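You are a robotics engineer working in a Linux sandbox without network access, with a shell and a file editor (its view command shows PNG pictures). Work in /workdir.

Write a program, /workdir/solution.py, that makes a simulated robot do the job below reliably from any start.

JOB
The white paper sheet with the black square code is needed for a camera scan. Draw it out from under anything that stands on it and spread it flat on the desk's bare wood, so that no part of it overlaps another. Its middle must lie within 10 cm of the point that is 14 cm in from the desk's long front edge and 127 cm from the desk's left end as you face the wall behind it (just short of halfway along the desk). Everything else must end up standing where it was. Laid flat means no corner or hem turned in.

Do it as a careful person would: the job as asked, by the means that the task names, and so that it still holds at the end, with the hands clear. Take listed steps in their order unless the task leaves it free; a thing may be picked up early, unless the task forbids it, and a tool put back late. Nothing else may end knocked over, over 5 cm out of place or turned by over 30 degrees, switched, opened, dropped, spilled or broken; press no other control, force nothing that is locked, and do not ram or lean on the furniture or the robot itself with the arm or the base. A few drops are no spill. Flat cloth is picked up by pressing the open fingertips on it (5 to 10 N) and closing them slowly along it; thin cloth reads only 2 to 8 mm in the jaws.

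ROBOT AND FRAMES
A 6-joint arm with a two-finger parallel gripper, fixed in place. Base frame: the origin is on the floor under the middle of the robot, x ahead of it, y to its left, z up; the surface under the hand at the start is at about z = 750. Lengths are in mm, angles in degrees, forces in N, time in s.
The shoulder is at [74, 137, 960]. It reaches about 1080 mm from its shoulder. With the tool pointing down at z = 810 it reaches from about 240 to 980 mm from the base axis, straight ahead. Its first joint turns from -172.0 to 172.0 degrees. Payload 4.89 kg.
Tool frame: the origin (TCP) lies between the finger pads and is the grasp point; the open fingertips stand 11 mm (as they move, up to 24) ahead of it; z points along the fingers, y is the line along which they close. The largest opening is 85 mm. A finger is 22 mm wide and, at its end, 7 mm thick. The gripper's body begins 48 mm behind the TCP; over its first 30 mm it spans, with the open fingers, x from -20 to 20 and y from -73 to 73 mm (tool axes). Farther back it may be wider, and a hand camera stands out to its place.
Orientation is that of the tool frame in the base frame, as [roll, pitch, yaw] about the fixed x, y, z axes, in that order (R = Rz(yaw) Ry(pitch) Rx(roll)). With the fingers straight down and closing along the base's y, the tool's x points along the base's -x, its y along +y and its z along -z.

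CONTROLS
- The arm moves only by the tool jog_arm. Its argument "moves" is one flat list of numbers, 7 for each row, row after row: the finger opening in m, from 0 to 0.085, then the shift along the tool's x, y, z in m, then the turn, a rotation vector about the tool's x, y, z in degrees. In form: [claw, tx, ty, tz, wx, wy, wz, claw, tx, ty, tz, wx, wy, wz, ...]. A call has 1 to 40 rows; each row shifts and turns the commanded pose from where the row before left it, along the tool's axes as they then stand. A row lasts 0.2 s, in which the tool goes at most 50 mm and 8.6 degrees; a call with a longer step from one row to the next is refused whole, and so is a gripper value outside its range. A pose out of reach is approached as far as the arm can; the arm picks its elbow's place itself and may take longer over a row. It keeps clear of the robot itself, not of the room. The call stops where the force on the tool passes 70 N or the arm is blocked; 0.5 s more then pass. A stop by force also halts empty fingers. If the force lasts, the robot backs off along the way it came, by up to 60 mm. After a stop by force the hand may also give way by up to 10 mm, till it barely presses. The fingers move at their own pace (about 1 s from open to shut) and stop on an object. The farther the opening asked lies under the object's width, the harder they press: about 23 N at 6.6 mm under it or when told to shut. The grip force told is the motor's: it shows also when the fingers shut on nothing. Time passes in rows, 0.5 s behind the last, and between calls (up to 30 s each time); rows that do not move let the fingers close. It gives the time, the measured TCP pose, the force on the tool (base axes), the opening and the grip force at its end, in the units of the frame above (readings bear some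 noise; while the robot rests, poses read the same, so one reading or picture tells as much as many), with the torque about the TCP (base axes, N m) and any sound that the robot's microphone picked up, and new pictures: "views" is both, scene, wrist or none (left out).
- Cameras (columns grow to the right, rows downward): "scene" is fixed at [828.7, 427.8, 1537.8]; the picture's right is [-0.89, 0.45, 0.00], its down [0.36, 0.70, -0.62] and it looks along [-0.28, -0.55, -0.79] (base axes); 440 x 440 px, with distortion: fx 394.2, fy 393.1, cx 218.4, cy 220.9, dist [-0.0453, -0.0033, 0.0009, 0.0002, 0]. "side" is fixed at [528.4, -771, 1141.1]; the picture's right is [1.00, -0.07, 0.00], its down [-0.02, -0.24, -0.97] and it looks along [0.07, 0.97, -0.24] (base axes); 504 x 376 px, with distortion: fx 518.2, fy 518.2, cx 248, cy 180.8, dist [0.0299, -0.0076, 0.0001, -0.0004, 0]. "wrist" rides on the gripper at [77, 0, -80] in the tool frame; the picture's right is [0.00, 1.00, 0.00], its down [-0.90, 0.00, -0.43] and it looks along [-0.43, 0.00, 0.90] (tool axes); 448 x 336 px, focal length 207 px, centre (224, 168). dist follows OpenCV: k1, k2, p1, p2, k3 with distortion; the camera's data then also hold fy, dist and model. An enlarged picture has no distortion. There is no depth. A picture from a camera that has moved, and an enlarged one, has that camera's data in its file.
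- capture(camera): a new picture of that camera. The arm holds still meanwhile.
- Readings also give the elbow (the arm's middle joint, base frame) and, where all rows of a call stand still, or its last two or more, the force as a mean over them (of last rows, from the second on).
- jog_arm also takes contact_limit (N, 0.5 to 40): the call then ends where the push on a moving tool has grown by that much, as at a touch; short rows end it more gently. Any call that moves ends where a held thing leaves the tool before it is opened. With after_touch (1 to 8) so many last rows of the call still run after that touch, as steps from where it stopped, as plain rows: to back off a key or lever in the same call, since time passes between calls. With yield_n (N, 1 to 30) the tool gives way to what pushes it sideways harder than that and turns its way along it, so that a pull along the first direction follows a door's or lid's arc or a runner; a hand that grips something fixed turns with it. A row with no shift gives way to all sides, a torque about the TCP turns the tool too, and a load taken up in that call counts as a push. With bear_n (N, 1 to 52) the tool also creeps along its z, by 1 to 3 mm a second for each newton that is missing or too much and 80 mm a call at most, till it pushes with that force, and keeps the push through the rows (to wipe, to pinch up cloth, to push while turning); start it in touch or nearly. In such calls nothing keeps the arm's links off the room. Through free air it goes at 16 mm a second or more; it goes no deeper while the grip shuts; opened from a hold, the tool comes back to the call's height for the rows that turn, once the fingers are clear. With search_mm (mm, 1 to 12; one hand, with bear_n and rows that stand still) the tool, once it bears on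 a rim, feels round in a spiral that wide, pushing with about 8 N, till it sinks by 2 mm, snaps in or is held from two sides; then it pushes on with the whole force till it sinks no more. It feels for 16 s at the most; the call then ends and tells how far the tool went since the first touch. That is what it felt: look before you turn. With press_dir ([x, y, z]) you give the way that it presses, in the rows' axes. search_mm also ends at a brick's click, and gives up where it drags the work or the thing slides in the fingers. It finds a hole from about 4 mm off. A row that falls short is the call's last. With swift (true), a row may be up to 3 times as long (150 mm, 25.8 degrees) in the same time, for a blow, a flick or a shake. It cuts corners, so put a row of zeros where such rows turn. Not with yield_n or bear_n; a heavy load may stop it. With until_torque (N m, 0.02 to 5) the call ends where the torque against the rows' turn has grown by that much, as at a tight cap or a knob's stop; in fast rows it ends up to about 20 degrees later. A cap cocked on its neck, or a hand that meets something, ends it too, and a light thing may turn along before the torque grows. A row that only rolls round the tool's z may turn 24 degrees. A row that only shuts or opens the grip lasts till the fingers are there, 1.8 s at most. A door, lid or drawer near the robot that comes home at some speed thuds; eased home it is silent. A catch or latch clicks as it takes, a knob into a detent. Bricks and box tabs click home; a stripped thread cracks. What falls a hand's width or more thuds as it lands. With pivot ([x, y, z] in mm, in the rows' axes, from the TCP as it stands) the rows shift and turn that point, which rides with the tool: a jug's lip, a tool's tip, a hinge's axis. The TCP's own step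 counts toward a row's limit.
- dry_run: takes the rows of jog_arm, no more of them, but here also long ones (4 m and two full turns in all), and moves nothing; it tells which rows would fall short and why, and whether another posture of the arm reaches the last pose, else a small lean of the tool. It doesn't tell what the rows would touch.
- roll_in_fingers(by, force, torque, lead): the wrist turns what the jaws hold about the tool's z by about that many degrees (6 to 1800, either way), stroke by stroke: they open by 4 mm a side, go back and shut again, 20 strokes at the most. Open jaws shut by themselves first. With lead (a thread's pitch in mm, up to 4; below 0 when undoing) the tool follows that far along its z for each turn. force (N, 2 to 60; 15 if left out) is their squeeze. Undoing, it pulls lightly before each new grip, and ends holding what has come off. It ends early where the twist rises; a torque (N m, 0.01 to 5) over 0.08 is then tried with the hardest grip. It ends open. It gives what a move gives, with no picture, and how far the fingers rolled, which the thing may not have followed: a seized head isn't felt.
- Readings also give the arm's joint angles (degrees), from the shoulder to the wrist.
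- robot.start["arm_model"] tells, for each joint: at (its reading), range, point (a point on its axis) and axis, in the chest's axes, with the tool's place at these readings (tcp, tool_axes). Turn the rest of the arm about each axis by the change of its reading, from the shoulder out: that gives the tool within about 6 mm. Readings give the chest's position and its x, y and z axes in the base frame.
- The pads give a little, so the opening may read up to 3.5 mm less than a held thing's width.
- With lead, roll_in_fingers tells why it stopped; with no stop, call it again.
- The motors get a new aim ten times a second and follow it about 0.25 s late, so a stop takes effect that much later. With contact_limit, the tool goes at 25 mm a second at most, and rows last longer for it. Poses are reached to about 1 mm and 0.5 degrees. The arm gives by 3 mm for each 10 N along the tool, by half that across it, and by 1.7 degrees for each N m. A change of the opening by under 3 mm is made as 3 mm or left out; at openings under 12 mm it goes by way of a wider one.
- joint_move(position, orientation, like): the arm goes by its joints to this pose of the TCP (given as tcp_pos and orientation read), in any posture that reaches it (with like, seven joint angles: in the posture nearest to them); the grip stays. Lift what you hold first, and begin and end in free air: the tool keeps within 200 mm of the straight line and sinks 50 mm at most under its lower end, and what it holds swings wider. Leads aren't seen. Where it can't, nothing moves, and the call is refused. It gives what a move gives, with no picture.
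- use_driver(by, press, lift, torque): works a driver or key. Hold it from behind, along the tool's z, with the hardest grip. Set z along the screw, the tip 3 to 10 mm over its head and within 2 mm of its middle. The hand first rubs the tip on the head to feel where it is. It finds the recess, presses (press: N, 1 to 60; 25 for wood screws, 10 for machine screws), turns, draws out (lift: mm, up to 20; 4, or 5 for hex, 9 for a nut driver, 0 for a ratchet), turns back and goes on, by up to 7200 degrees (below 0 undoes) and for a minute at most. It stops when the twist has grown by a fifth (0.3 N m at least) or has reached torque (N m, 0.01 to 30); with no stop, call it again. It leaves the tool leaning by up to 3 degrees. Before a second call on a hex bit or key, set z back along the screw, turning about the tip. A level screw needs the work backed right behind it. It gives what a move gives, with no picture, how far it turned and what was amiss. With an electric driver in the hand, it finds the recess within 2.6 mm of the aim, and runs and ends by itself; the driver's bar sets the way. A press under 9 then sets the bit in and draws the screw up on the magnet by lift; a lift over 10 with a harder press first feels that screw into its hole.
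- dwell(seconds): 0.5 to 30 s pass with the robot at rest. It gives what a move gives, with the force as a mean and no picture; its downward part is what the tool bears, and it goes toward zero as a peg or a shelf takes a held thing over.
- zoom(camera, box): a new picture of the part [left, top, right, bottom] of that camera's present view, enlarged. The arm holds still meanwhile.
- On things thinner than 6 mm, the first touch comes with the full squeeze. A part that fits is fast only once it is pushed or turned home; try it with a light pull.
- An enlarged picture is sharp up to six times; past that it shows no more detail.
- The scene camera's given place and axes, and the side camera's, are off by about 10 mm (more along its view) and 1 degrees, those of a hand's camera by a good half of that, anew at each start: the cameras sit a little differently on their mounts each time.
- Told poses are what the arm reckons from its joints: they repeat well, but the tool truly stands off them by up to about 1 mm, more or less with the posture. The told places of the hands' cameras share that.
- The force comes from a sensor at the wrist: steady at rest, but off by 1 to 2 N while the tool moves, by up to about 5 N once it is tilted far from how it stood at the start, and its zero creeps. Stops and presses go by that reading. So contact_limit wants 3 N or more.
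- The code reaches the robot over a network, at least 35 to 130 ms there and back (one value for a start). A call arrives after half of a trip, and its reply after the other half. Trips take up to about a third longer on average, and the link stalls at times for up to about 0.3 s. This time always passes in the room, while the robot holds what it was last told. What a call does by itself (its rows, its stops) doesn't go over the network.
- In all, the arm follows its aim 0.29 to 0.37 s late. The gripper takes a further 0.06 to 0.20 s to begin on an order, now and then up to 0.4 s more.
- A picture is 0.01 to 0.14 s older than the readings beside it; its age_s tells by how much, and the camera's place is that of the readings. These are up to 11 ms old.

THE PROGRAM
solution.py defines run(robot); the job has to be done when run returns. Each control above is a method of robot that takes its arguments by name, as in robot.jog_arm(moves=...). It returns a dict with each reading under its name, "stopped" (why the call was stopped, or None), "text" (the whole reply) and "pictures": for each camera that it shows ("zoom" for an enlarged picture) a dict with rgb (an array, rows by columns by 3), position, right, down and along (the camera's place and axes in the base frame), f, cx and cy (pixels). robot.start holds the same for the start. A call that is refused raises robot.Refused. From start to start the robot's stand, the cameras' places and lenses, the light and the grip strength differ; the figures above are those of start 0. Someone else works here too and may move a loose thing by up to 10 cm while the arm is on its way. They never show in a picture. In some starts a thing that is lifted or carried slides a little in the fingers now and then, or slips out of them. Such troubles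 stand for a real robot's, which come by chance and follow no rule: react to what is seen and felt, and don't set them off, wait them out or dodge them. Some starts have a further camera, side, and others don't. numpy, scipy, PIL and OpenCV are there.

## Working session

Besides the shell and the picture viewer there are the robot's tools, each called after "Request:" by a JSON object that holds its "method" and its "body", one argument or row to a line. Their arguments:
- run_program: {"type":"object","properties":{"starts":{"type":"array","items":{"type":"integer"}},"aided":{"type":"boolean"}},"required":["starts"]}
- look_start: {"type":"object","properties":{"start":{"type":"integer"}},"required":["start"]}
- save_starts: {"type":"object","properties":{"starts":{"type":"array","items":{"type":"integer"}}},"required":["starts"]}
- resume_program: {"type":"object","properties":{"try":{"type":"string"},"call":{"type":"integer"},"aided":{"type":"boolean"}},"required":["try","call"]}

Start 0 reads:
time: 0.0
tcp_pos: [630.4, 76.2, 1025.4]
orientation: [180.0, 0.0, 179.8]
contact_force: [0.0, 0.0, 0.0]
moment: [0.0, 0.0, 0.0]
opening: 85.1
finger_force: 0.0
joint angles: [-5.9, 11.3, 0.0, 94.9, 106.2, 90.0, -5.7]
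elbow: [144.0, -2.0, 1377.0]
chest position: [0.1, -0.2, 960.1]
chest axes: [[1.0, -0.0002, 0.0], [0.0002, 1.0, 0.0], [0.0, 0.0, 1.0]]
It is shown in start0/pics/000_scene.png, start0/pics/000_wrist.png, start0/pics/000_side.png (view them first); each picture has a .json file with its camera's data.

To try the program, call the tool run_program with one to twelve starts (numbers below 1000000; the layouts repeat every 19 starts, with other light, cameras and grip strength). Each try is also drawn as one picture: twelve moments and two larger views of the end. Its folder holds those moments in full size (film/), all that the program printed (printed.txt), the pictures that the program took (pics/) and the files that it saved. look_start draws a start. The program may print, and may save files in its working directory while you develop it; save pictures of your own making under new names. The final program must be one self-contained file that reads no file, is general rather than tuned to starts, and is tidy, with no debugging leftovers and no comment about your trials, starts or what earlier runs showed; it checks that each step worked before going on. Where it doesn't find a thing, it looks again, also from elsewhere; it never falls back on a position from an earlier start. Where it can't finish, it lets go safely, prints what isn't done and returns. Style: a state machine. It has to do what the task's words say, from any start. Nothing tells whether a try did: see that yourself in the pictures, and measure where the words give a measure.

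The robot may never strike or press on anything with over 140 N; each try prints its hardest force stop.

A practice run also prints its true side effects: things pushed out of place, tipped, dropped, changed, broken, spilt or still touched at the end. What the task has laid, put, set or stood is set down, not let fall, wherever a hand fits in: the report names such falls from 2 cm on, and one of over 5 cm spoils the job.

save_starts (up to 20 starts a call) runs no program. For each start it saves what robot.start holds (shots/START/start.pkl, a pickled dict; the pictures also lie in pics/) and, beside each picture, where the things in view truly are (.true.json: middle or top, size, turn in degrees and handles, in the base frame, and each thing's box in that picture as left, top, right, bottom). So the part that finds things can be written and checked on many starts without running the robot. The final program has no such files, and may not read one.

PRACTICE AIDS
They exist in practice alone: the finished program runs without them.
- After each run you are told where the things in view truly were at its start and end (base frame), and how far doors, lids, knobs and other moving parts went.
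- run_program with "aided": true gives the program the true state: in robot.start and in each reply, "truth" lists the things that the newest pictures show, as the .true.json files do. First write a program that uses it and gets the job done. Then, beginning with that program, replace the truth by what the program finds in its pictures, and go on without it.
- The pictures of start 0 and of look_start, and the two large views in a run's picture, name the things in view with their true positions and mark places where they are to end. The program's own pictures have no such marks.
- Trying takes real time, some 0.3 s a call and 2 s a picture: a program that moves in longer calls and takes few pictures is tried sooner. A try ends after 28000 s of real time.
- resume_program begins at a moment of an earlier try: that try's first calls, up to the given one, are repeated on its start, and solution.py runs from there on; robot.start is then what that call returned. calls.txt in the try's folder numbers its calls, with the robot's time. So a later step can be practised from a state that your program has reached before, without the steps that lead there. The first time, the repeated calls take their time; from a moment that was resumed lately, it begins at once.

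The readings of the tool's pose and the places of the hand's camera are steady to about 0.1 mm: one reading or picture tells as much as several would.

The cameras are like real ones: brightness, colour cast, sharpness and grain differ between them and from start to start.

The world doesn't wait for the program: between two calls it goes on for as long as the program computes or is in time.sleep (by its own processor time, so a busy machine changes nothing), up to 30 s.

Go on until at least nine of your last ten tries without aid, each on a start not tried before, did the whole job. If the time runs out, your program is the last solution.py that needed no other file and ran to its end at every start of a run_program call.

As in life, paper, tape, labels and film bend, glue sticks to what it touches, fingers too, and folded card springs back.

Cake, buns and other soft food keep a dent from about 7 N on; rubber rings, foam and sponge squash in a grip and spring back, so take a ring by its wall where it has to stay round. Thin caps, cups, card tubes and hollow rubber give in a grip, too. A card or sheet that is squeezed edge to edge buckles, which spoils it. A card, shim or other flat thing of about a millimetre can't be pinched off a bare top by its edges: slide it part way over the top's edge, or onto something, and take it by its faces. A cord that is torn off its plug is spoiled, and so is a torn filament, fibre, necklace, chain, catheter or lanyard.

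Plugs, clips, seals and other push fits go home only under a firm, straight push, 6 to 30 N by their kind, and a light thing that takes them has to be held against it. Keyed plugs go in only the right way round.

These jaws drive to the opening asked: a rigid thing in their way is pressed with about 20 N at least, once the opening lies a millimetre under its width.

```bash
cd /workdir; ls -laR . | head -50; cat start0/pics/*.json; nproc; python3 -V
```

```text
.:
total 16
drwxr-xr-x  4 agent agent 4096 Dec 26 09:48 .
drwxr-xr-x 22 root  root  4096 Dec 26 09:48 ..
drwxr-xr-x  2 agent agent 4096 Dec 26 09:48 pics
drwxr-xr-x  3 agent agent 4096 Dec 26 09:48 start0

./pics:
total 8
drwxr-xr-x 2 agent agent 4096 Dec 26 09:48 .
drwxr-xr-x 4 agent agent 4096 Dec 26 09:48 ..

./start0:
total 12
drwxr-xr-x 3 agent agent 4096 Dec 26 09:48 .
drwxr-xr-x 4 agent agent 4096 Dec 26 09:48 ..
drwxr-xr-x 2 agent agent 4096 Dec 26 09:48 pics

./start0/pics:
total 904
drwxr-xr-x 2 agent agent   4096 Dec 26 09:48 .
drwxr-xr-x 3 agent agent   4096 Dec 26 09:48 ..
-rw-r--r-- 1 agent agent    275 Jan  1  1970 000_scene.json
-rw-r--r-- 1 agent agent 353963 Jan  1  1970 000_scene.png
-rw-r--r-- 1 agent agent    275 Jan  1  1970 000_side.json
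-rw-r--r-- 1 agent agent 321782 Jan  1  1970 000_side.png
-rw-r--r-- 1 agent agent    193 Jan  1  1970 000_wrist.json
-rw-r--r-- 1 agent agent 221391 Jan  1  1970 000_wrist.png
{"position": [828.7, 427.8, 1537.8], "right": [-0.8919, 0.4522, 0.0], "down": [0.3565, 0.7031, -0.6153], "along": [-0.2782, -0.5488, -0.7883], "f": 394.2, "cx": 218.4, "cy": 220.9, "fy": 393.1, "dist": [-0.0453, -0.0033, 0.0009, 0.0002, 0], "model": "radial", "age_s": 0.078}{"position": [528.4, -771.0, 1141.1], "right": [0.9973, -0.0731, 0.0], "down": [-0.0176, -0.2396, -0.9707], "along": [0.071, 0.9681, -0.2402], "f": 518.2, "cx": 248.0, "cy": 180.8, "fy": 518.2, "dist": [0.0299, -0.0076, 0.0001, -0.0004, 0], "model": "radial", "age_s": 0.094}{"position": [552.6, 76.2, 1104.8], "right": [0.0037, 1.0, -0.001], "down": [0.9027, -0.0029, 0.4303], "along": [0.4303, -0.0025, -0.9027], "f": 207.0, "cx": 224.0, "cy": 168.0, "age_s": 0.086}2
Python 3.13.15
```

View /workdir/start0/pics/000_scene.png

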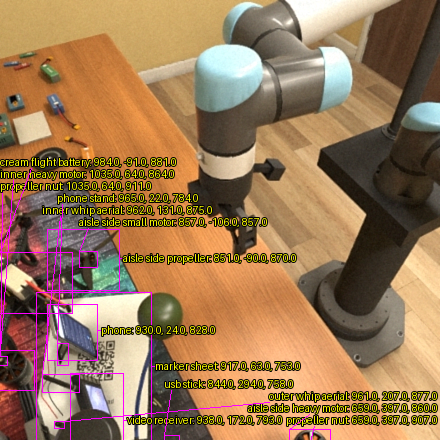

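View /workdir/start0/pics/000_wrist.png

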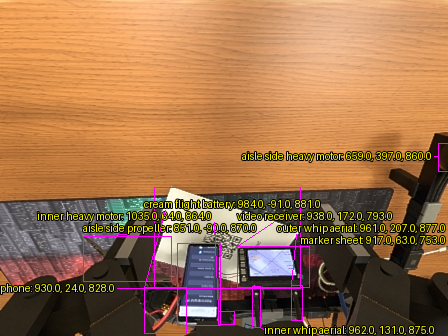

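View /workdir/start0/pics/000_side.png

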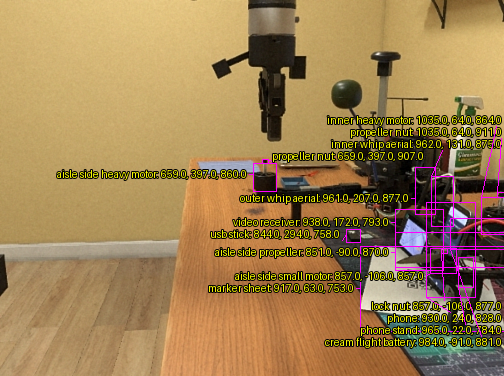

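Request:
{"method": "save_starts", "body": {
  "starts": [0,1,2,3,4,5,6,7,8,9,10,11,12,13,14,15,16,17,18]
}}

```text
shots/0: start.pkl, pics/000_scene.true.json, pics/000_wrist.true.json, pics/000_side.true.json
shots/1: start.pkl, pics/000_scene.true.json, pics/000_wrist.true.json, pics/000_side.true.json
shots/2: start.pkl, pics/000_scene.true.json, pics/000_wrist.true.json, pics/000_side.true.json
shots/3: start.pkl, pics/000_scene.true.json, pics/000_wrist.true.json, pics/000_side.true.json
shots/4: start.pkl, pics/000_scene.true.json, pics/000_wrist.true.json, pics/000_side.true.json
shots/5: start.pkl, pics/000_scene.true.json, pics/000_wrist.true.json, pics/000_side.true.json
shots/6: start.pkl, pics/000_scene.true.json, pics/000_wrist.true.json, pics/000_side.true.json
shots/7: start.pkl, pics/000_scene.true.json, pics/000_wrist.true.json, pics/000_side.true.json
shots/8: start.pkl, pics/000_scene.true.json, pics/000_wrist.true.json, pics/000_side.true.json
shots/9: start.pkl, pics/000_scene.true.json, pics/000_wrist.true.json, pics/000_side.true.json
shots/10: start.pkl, pics/000_scene.true.json, pics/000_wrist.true.json, pics/000_side.true.json
shots/11: start.pkl, pics/000_scene.true.json, pics/000_wrist.true.json, pics/000_side.true.json
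shots/12: start.pkl, pics/000_scene.true.json, pics/000_wrist.true.json, pics/000_side.true.json
shots/13: start.pkl, pics/000_scene.true.json, pics/000_wrist.true.json, pics/000_side.true.json
shots/14: start.pkl, pics/000_scene.true.json, pics/000_wrist.true.json, pics/000_side.true.json
shots/15: start.pkl, pics/000_scene.true.json, pics/000_wrist.true.json, pics/000_side.true.json
shots/16: start.pkl, pics/000_scene.true.json, pics/000_wrist.true.json, pics/000_side.true.json
shots/17: start.pkl, pics/000_scene.true.json, pics/000_wrist.true.json, pics/000_side.true.json
shots/18: start.pkl, pics/000_scene.true.json, pics/000_wrist.true.json, pics/000_side.true.json
```

Request:
{"method": "look_start", "body": {
  "start": 1
}}

```text
time: 0.0
tcp_pos: [355.4, -295.4, 1021.8]
orientation: [180.0, 0.0, 180.0]
contact_force: [0.0, 0.0, 0.0]
moment: [0.0, 0.0, 0.0]
opening: 85.2
finger_force: 0.0
joint angles: [-63.7, -10.8, 0.0, 117.7, 106.9, 90.0, -63.7]
elbow: [31.1, 74.0, 1376.9]
chest position: [-0.1, 0.1, 959.9]
chest axes: [[1.0, 0.0, 0.0], [0.0, 1.0, 0.0], [0.0, 0.0, 1.0]]
pictures: runs/002_start1/pics/000_scene.png, runs/002_start1/pics/000_wrist.png, runs/002_start1/pics/000_side.png
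```

```bash
cd /workdir; ls shots/0 shots/0/pics; cat shots/0/pics/000_scene.true.json; echo; python3 -c "
import pickle
s=pickle.load(open('shots/0/start.pkl','rb'))
for k,v in s.items():
    if k!='pictures': print(k,v)
for k,v in s['pictures'].items(): print(k,{a:(b if a!='rgb' else b.shape) for a,b in v.items()})
"
```

```text
shots/0:
pics
start.pkl

shots/0/pics:
000_scene.json
000_scene.png
000_scene.true.json
000_side.json
000_side.png
000_side.true.json
000_wrist.json
000_wrist.png
000_wrist.true.json
{"time_s": 0.0, "things": [{"name": "marker sheet", "centre": [917.0, 63.0, 753.0], "corners": [[1071.0, 159.0, 754.0], [877.0, 240.0, 753.0], [763.0, -34.0, 753.0], [957.0, -115.0, 753.0]], "top_z": 754.0, "own_corners": [[877.0, 240.0, 753.0], [763.0, -34.0, 753.0], [957.0, -115.0, 753.0], [1071.0, 159.0, 754.0]], "lies_open": 1.0, "box": [36, 292, 151, 441]}, {"name": "desk front strip", "top": [600.0, -320.0, 750.0], "size": [1200.0, 250.0], "yaw": -90.0}, {"name": "lock nut", "centre": [857.0, -106.0, 877.0], "size": [9.0, 8.0, 6.0], "yaw": -90.0, "tilt": 0, "foot_top_z": [874.0, 880.0]}, {"name": "aisle side propeller", "centre": [851.0, -90.0, 870.0], "size": [141.0, 150.0, 8.0], "yaw": -90.0, "tilt": 0, "foot_top_z": [866.0, 874.0], "box": [47, 229, 119, 290]}, {"name": "aisle side small motor", "centre": [857.0, -106.0, 857.0], "handles": [[857.0, -106.0, 860.0]], "moves": "turns", "axis": [0.0, 0.0, 1.0], "pivot": [857.0, -106.0, 850.0], "now": 0.0, "shut_open": [0.0, 360.0], "box": [79, 251, 97, 267]}, {"name": "propeller nut", "centre": [659.0, 397.0, 907.0], "size": [13.0, 11.0, 8.0], "yaw": -90.0, "tilt": 0, "foot_top_z": [903.0, 911.0], "box": [310, 441, 319, 448]}, {"name": "aisle side heavy motor", "centre": [659.0, 397.0, 860.0], "handles": [[659.0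, 397.0, 852.0]], "moves": "turns", "axis": [0.0, 0.0, 1.0], "pivot": [659.0, 397.0, 842.0], "now": -0.0, "shut_open": [0.0, 360.0], "box": [289, 429, 330, 448]}, {"name": "phone", "centre": [930.0, 24.0, 828.0], "size": [72.0, 152.0, 8.0], "yaw": -93.0, "tilt": 77, "foot_top_z": [753.0, 904.0], "box": [47, 304, 97, 360]}, {"name": "inner whip aerial", "centre": [962.0, 131.0, 875.0], "handles": [[968.0, 130.0, 899.0]], "moves": "turns", "axis": [0.01, -1.0, 0.0], "pivot": [952.0, 132.0, 837.0], "now": -0.0, "shut_open": [0.0, 75.0], "box": [42, 374, 79, 392]}, {"name": "outer whip aerial", "centre": [961.0, 207.0, 877.0], "handles": [[967.0, 206.0, 900.0]], "moves": "turns", "axis": [0.01, -1.0, 0.0], "pivot": [951.0, 209.0, 837.0], "now": -0.0, "shut_open": [0.0, 75.0], "box": [54, 421, 64, 428]}, {"name": "video receiver", "centre": [938.0, 172.0, 793.0], "size": [141.0, 79.0, 15.0], "yaw": -89.0, "tilt": 73, "foot_top_z": [753.0, 833.0], "box": [70, 373, 123, 448]}, {"name": "usb stick", "centre": [844.0, 294.0, 758.0], "size": [20.0, 10.0, 71.0], "yaw": -4.0, "tilt": 90, "foot_top_z": [753.0, 762.0], "box": [164, 435, 179, 448]}, {"name": "phone stand", "centre": [965.0, 22.0, 784.0], "handles": [[980.0, 21.0, 759.0]], "moves": "turns", "axis": [-0.05, -1.0, 0.0], "pivot": [937.0, 23.0, 831.0], "now": 44.0, "shut_open": [0.0, 44.0], "box": [57, 343, 68, 365]}, {"name": "propeller nut", "centre": [1035.0, 64.0, 911.0], "size": [13.0, 11.0, 8.0], "yaw": -90.0, "tilt": 0, "foot_top_z": [907.0, 915.0], "box": [-3, 356, 7, 365]}, {"name": "inner heavy motor", "centre": [1035.0, 64.0, 864.0], "handles": [[1035.0, 64.0, 856.0]], "moves": "turns", "axis": [0.0, 0.0, 1.0], "pivot": [1035.0, 64.0, 846.0], "now": -0.0, "shut_open": [0.0, 360.0], "box": [-7, 350, 34, 390]}, {"name":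 "cream flight battery", "centre": [984.0, -91.0, 881.0], "size": [182.0, 136.0, 49.0], "yaw": -90.0, "tilt": 0, "foot_top_z": [856.0, 906.0], "box": [-9, 252, 72, 313]}]}
stopped None
text time: 0.0
tcp_pos: [630.4, 76.2, 1025.4]
orientation: [180.0, 0.0, 179.8]
contact_force: [0.0, 0.0, 0.0]
moment: [0.0, 0.0, 0.0]
opening: 85.1
finger_force: 0.0
joint angles: [-5.9, 11.3, 0.0, 94.9, 106.2, 90.0, -5.7]
elbow: [144.0, -2.0, 1377.0]
chest position: [0.1, -0.2, 960.1]
chest axes: [[1.0, -0.0002, 0.0], [0.0002, 1.0, 0.0], [0.0, 0.0, 1.0]]
time 0.0
tcp_pos [630.4, 76.2, 1025.4]
orientation [180.0, 0.0, 179.8]
contact_force [0.0, 0.0, 0.0]
moment [0.0, 0.0, 0.0]
opening 85.1
finger_force 0.0
joint angles [-5.9, 11.3, 0.0, 94.9, 106.2, 90.0, -5.7]
elbow [144.0, -2.0, 1377.0]
chest position [0.1, -0.2, 960.1]
chest axes [[1.0, -0.0002, 0.0], [0.0002, 1.0, 0.0], [0.0, 0.0, 1.0]]
arm_model {'at': [-5.89, 11.29, 0.0, 94.93, 106.2, 89.97, -5.66], 'range': [[-170.0, 170.0], [-95.0, 112.0], [0.0, 0.0], [2.0, 164.0], [-66.0, 273.0], [-170.0, 170.0], [-175.0, 175.0]], 'point': [[60.0, 0.0, 0.0], [74.2, 137.3, 0.0], [74.2, 137.3, 0.0], [143.5, -1.6, 416.8], [517.9, -40.2, 307.2], [530.9, 86.1, 307.2], [630.4, 75.9, 207.2]], 'axis': [[0.0, 0.0, 1.0], [0.1026, 0.9947, 0.0], [0.0, 0.0, 0.0], [0.1026, 0.9947, 0.0], [-0.1026, -0.9947, 0.0], [-0.9947, 0.1026, 0.0004], [-0.0003, 0.0006, -1.0]], 'slides': [False, False, False, False, False, False, False], 'tcp': [630.3, 76.0, 65.2], 'tool_axes': [[-1.0, 0.0041, 0.0003], [0.0041, 1.0, 0.0006], [-0.0003, 0.0006, -1.0]]}
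scene {'position': array([ 828.7,  427.8, 1537.8]), 'right': array([-0.8919,  0.4522,  0.    ]), 'down': array([ 0.3565,  0.7031, -0.6153]), 'along': array([-0.2782, -0.5488, -0.7883]), 'f': 394.2, 'cx': 218.4, 'cy': 220.9, 'fy': 393.1, 'dist': array([-0.0453, -0.0033,  0.0009,  0.0002,  0.    ]), 'model': 'radial', 'age_s': 0.078, 'rgb': (440, 440, 3)}
wrist {'position': array([ 552.6,   76.2, 1104.8]), 'right': array([ 0.0037,  1.    , -0.001 ]), 'down': array([ 0.9027, -0.0029,  0.4303]), 'along': array([ 0.4303, -0.0025, -0.9027]), 'f': 207.0, 'cx': 224.0, 'cy': 168.0, 'age_s': 0.086, 'rgb': (336, 448, 3)}
side {'position': array([ 528.4, -771. , 1141.1]), 'right': array([ 0.9973, -0.0731,  0.    ]), 'down': array([-0.0176, -0.2396, -0.9707]), 'along': array([ 0.071 ,  0.9681, -0.2402]), 'f': 518.2, 'cx': 248.0, 'cy': 180.8, 'fy': 518.2, 'dist': array([ 0.0299, -0.0076,  0.0001, -0.0004,  0.    ]), 'model': 'radial', 'age_s': 0.094, 'rgb': (376, 504, 3)}
```

View /workdir/runs/002_start1/pics/000_scene.png

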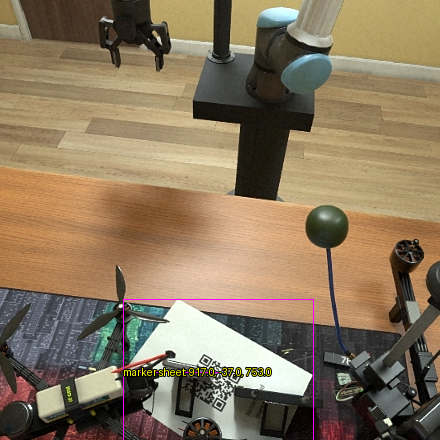

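```bash
cd /workdir; cat > mont.py <<'E'
import pickle,numpy as np,cv2,json
from PIL import Image
for cam in ['scene','wrist','side']:
    ims=[]
    for i in range(19):
        s=pickle.load(open(f'shots/{i}/start.pkl','rb'))
        im=s['pictures'][cam]['rgb'].copy()
        cv2.putText(im,str(i),(5,25),0,0.9,(255,0,0),2)
        ims.append(im)
    h=max(a.shape[0] for a in ims);w=max(a.shape[1] for a in ims)
    for part in range(2):
        sub=ims[part*10:part*10+10]
        M=np.zeros((h*3,w*4,3),np.uint8)
        for k,a in enumerate(sub):
            M[k//4*h:k//4*h+a.shape[0],k%4*w:k%4*w+a.shape[1]]=a
        Image.fromarray(M).save(f'pics/m_{cam}{part}.png')
for i in range(19):
    s=pickle.load(open(f'shots/{i}/start.pkl','rb'))
    T={}
    for cam in ['scene','wrist','side']:
        for t in json.load(open(f'shots/{i}/pics/000_{cam}.true.json'))['things']: T[t['name']]=t
    print(i,s['tcp_pos'],s['orientation'],s['chest position'],s['pictures']['scene']['position'],s['pictures']['side']['position'])
    for n in ['marker sheet','desk front strip','phone','video receiver','phone stand']:
        if n in T: print('   ',n,{k:v for k,v in T[n].items() if k in('centre','top','size','yaw','corners','tilt')})
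E
python3 mont.py
```

```text
0 [630.4, 76.2, 1025.4] [180.0, 0.0, 179.8] [0.1, -0.2, 960.1] [ 828.7  427.8 1537.8] [ 528.4 -771.  1141.1]
    marker sheet {'centre': [917.0, 63.0, 753.0], 'corners': [[1071.0, 159.0, 754.0], [877.0, 240.0, 753.0], [763.0, -34.0, 753.0], [957.0, -115.0, 753.0]]}
    desk front strip {'top': [600.0, -320.0, 750.0], 'size': [1200.0, 250.0], 'yaw': -90.0}
    phone {'centre': [930.0, 24.0, 828.0], 'size': [72.0, 152.0, 8.0], 'yaw': -93.0, 'tilt': 77}
    video receiver {'centre': [938.0, 172.0, 793.0], 'size': [141.0, 79.0, 15.0], 'yaw': -89.0, 'tilt': 73}
    phone stand {'centre': [965.0, 22.0, 784.0]}
1 [355.4, -295.4, 1021.8] [180.0, 0.0, 180.0] [-0.1, 0.1, 959.9] [1151.1  -18.1 1519.2] [ 659.4  666.1 1058.2]
    marker sheet {'centre': [917.0, -37.0, 753.0], 'corners': [[1071.0, 60.0, 754.0], [877.0, 140.0, 753.0], [763.0, -134.0, 753.0], [957.0, -215.0, 753.0]]}
    desk front strip {'top': [600.0, -420.0, 750.0], 'size': [1200.0, 250.0], 'yaw': -90.0}
2 [385.5, -229.2, 1033.7] [-180.0, 0.0, 180.0] [0.2, 0.0, 960.0] [ 223.5  414.2 1393.9] [ 362.6 -784.9 1085.2]
    marker sheet {'centre': [917.0, 13.0, 753.0], 'corners': [[1071.0, 110.0, 754.0], [877.0, 190.0, 753.0], [763.0, -84.0, 753.0], [957.0, -165.0, 753.0]]}
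    desk front strip {'top': [600.0, -370.0, 750.0], 'size': [1200.0, 250.0], 'yaw': -90.0}
3 [470.4, -153.7, 985.8] [180.0, 0.0, 180.0] [0.2, 0.1, 959.9] [ 812.7  600.3 1367.1] [ -65.   797.1 1281.2]
    marker sheet {'centre': [917.0, 63.0, 753.0], 'corners': [[1071.0, 159.0, 754.0], [877.0, 240.0, 753.0], [763.0, -34.0, 753.0], [957.0, -115.0, 753.0]]}
    desk front strip {'top': [600.0, -320.0, 750.0], 'size': [1200.0, 250.0], 'yaw': -90.0}
4 [563.2, 51.1, 1062.6] [179.9, -0.1, 180.0] [0.1, 0.1, 960.1] [1040.4  411.5 1359.8] [ 144.5 -710.2 1063.9]
    marker sheet {'centre': [917.0, -37.0, 753.0], 'corners': [[1071.0, 59.0, 754.0], [877.0, 140.0, 753.0], [763.0, -134.0, 753.0], [957.0, -215.0, 753.0]]}
    desk front strip {'top': [600.0, -420.0, 750.0], 'size': [1200.0, 250.0], 'yaw': -90.0}
5 [444.4, -38.9, 1042.7] [-179.9, 0.1, 180.0] [-0.2, -0.1, 960.0] [1285.  -28. 1363.] [ 129.7 -996.  1337.2]
    marker sheet {'centre': [917.0, 13.0, 753.0], 'corners': [[1071.0, 109.0, 754.0], [877.0, 190.0, 753.0], [763.0, -84.0, 753.0], [957.0, -165.0, 753.0]]}
    desk front strip {'top': [600.0, -370.0, 750.0], 'size': [1200.0, 250.0], 'yaw': -90.0}
6 [437.3, -327.0, 1039.1] [-180.0, 0.0, 180.0] [0.2, 0.2, 959.9] [ 386.   362.7 1559. ] [ -23.9  767.8 1362.9]
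    marker sheet {'centre': [917.0, 63.0, 753.0], 'corners': [[1071.0, 160.0, 754.0], [877.0, 240.0, 753.0], [763.0, -34.0, 753.0], [957.0, -115.0, 753.0]]}
    desk front strip {'top': [600.0, -320.0, 750.0], 'size': [1200.0, 250.0], 'yaw': -90.0}
7 [542.7, 140.1, 1009.6] [179.9, 0.0, 179.9] [0.1, 0.0, 960.0] [ 218.7 -456.4 1482.6] [1009.6  564.9 1220.8]
    marker sheet {'centre': [917.0, -37.0, 753.0], 'corners': [[1071.0, 59.0, 754.0], [877.0, 140.0, 753.0], [763.0, -134.0, 753.0], [957.0, -215.0, 753.0]]}
    desk front strip {'top': [600.0, -420.0, 750.0], 'size': [1200.0, 250.0], 'yaw': -90.0}
8 [624.2, 131.1, 1005.1] [-180.0, 0.0, -180.0] [0.0, -0.0, 959.9] [ 416.  -479.8 1550.2] [  21.7 -946.8 1267.3]
    marker sheet {'centre': [917.0, 13.0, 753.0], 'corners': [[1071.0, 109.0, 754.0], [877.0, 190.0, 753.0], [763.0, -84.0, 753.0], [957.0, -165.0, 753.0]]}
    desk front strip {'top': [600.0, -370.0, 750.0], 'size': [1200.0, 250.0], 'yaw': -90.0}
    phone {'centre': [930.0, -26.0, 828.0], 'size': [72.0, 152.0, 8.0], 'yaw': -93.0, 'tilt': 77}
    video receiver {'centre': [938.0, 122.0, 793.0], 'size': [141.0, 79.0, 15.0], 'yaw': -89.0, 'tilt': 73}
    phone stand {'centre': [965.0, -28.0, 784.0]}
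9 [521.9, 205.9, 1002.2] [-180.0, 0.1, 180.0] [0.1, -0.0, 960.1] [1201.3  138.  1476.8] [ -10.8 -925.1 1119.2]
    marker sheet {'centre': [917.0, 63.0, 753.0], 'corners': [[1071.0, 159.0, 754.0], [877.0, 240.0, 753.0], [763.0, -34.0, 753.0], [957.0, -115.0, 753.0]]}
    desk front strip {'top': [600.0, -320.0, 750.0], 'size': [1200.0, 250.0], 'yaw': -90.0}
10 [468.9, -404.7, 1076.8] [180.0, 0.0, -180.0] [0.1, 0.0, 960.0] [ 755.   353.6 1549.3] [1271.6  248.4 1237. ]
    marker sheet {'centre': [917.0, -37.0, 753.0], 'corners': [[1071.0, 60.0, 754.0], [877.0, 140.0, 753.0], [763.0, -134.0, 753.0], [957.0, -215.0, 753.0]]}
    desk front strip {'top': [600.0, -420.0, 750.0], 'size': [1200.0, 250.0], 'yaw': -90.0}
11 [585.5, 271.4, 1054.9] [-180.0, 0.0, 179.9] [0.2, -0.0, 960.1] [1274.   140.7 1436. ] [ 191.  -620.5 1203.9]
    marker sheet {'centre': [917.0, 13.0, 753.0], 'corners': [[1071.0, 109.0, 754.0], [877.0, 190.0, 753.0], [763.0, -84.0, 753.0], [957.0, -165.0, 753.0]]}
    desk front strip {'top': [600.0, -370.0, 750.0], 'size': [1200.0, 250.0], 'yaw': -90.0}
12 [636.0, -66.0, 988.2] [180.0, 0.0, -180.0] [-0.1, -0.1, 959.9] [1101.   416.7 1377.2] [ 138.  -575.3 1183.2]
    marker sheet {'centre': [917.0, 63.0, 753.0], 'corners': [[1071.0, 160.0, 754.0], [877.0, 240.0, 753.0], [763.0, -34.0, 753.0], [957.0, -115.0, 753.0]]}
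    desk front strip {'top': [600.0, -320.0, 750.0], 'size': [1200.0, 250.0], 'yaw': -90.0}
    phone {'centre': [930.0, 24.0, 828.0], 'size': [72.0, 152.0, 8.0], 'yaw': -93.0, 'tilt': 77}
    video receiver {'centre': [938.0, 172.0, 793.0], 'size': [141.0, 79.0, 15.0], 'yaw': -89.0, 'tilt': 73}
    phone stand {'centre': [965.0, 22.0, 784.0]}
13 [442.7, -105.5, 1069.9] [-180.0, 0.0, -180.0] [-0.1, 0.1, 960.2] [ 616.   557.6 1350.2] [  187.5 -1131.9  1143.3]
    marker sheet {'centre': [917.0, -37.0, 753.0], 'corners': [[1071.0, 59.0, 754.0], [877.0, 140.0, 753.0], [763.0, -134.0, 753.0], [957.0, -215.0, 753.0]]}
    desk front strip {'top': [600.0, -420.0, 750.0], 'size': [1200.0, 250.0], 'yaw': -90.0}
14 [508.7, 235.1, 987.7] [180.0, -0.1, -180.0] [-0.1, 0.0, 959.9] [1139.    88.  1561.7] [ 172.7 -600.3 1226.9]
    marker sheet {'centre': [917.0, 13.0, 753.0], 'corners': [[1071.0, 110.0, 754.0], [877.0, 190.0, 753.0], [763.0, -84.0, 753.0], [957.0, -165.0, 753.0]]}
    desk front strip {'top': [600.0, -370.0, 750.0], 'size': [1200.0, 250.0], 'yaw': -90.0}
15 [523.1, 201.2, 1053.9] [180.0, 0.0, 179.9] [-0.1, -0.0, 959.9] [1075.   314.9 1507.5] [ 202.2 -690.1 1145.2]
    marker sheet {'centre': [917.0, -37.0, 753.0], 'corners': [[1071.0, 59.0, 754.0], [877.0, 140.0, 753.0], [763.0, -134.0, 753.0], [957.0, -215.0, 753.0]]}
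    desk front strip {'top': [600.0, -420.0, 750.0], 'size': [1200.0, 250.0], 'yaw': -90.0}
16 [490.4, -394.6, 985.3] [-180.0, 0.0, 179.9] [-0.0, -0.0, 960.0] [ 783.7  362.8 1564.4] [ 348.7  585.3 1194. ]
    marker sheet {'centre': [917.0, 13.0, 753.0], 'corners': [[1071.0, 110.0, 754.0], [877.0, 190.0, 753.0], [763.0, -84.0, 753.0], [957.0, -165.0, 753.0]]}
    desk front strip {'top': [600.0, -370.0, 750.0], 'size': [1200.0, 250.0], 'yaw': -90.0}
17 [503.5, -340.6, 985.9] [-180.0, 0.0, -180.0] [0.0, -0.0, 960.0] [ 976.   476.7 1361.3] [ 443.5  655.1 1085.3]
    marker sheet {'centre': [917.0, 13.0, 753.0], 'corners': [[1071.0, 110.0, 754.0], [877.0, 190.0, 753.0], [763.0, -84.0, 753.0], [957.0, -165.0, 753.0]]}
    desk front strip {'top': [600.0, -370.0, 750.0], 'size': [1200.0, 250.0], 'yaw': -90.0}
18 [539.1, 152.2, 1001.2] [179.9, -0.1, 179.9] [0.2, 0.1, 960.0] [1271.8  -14.8 1397. ] [  85.6 -592.9 1077.1]
    marker sheet {'centre': [917.0, 13.0, 753.0], 'corners': [[1071.0, 109.0, 754.0], [877.0, 190.0, 753.0], [763.0, -84.0, 753.0], [957.0, -165.0, 753.0]]}
    desk front strip {'top': [600.0, -370.0, 750.0], 'size': [1200.0, 250.0], 'yaw': -90.0}
```

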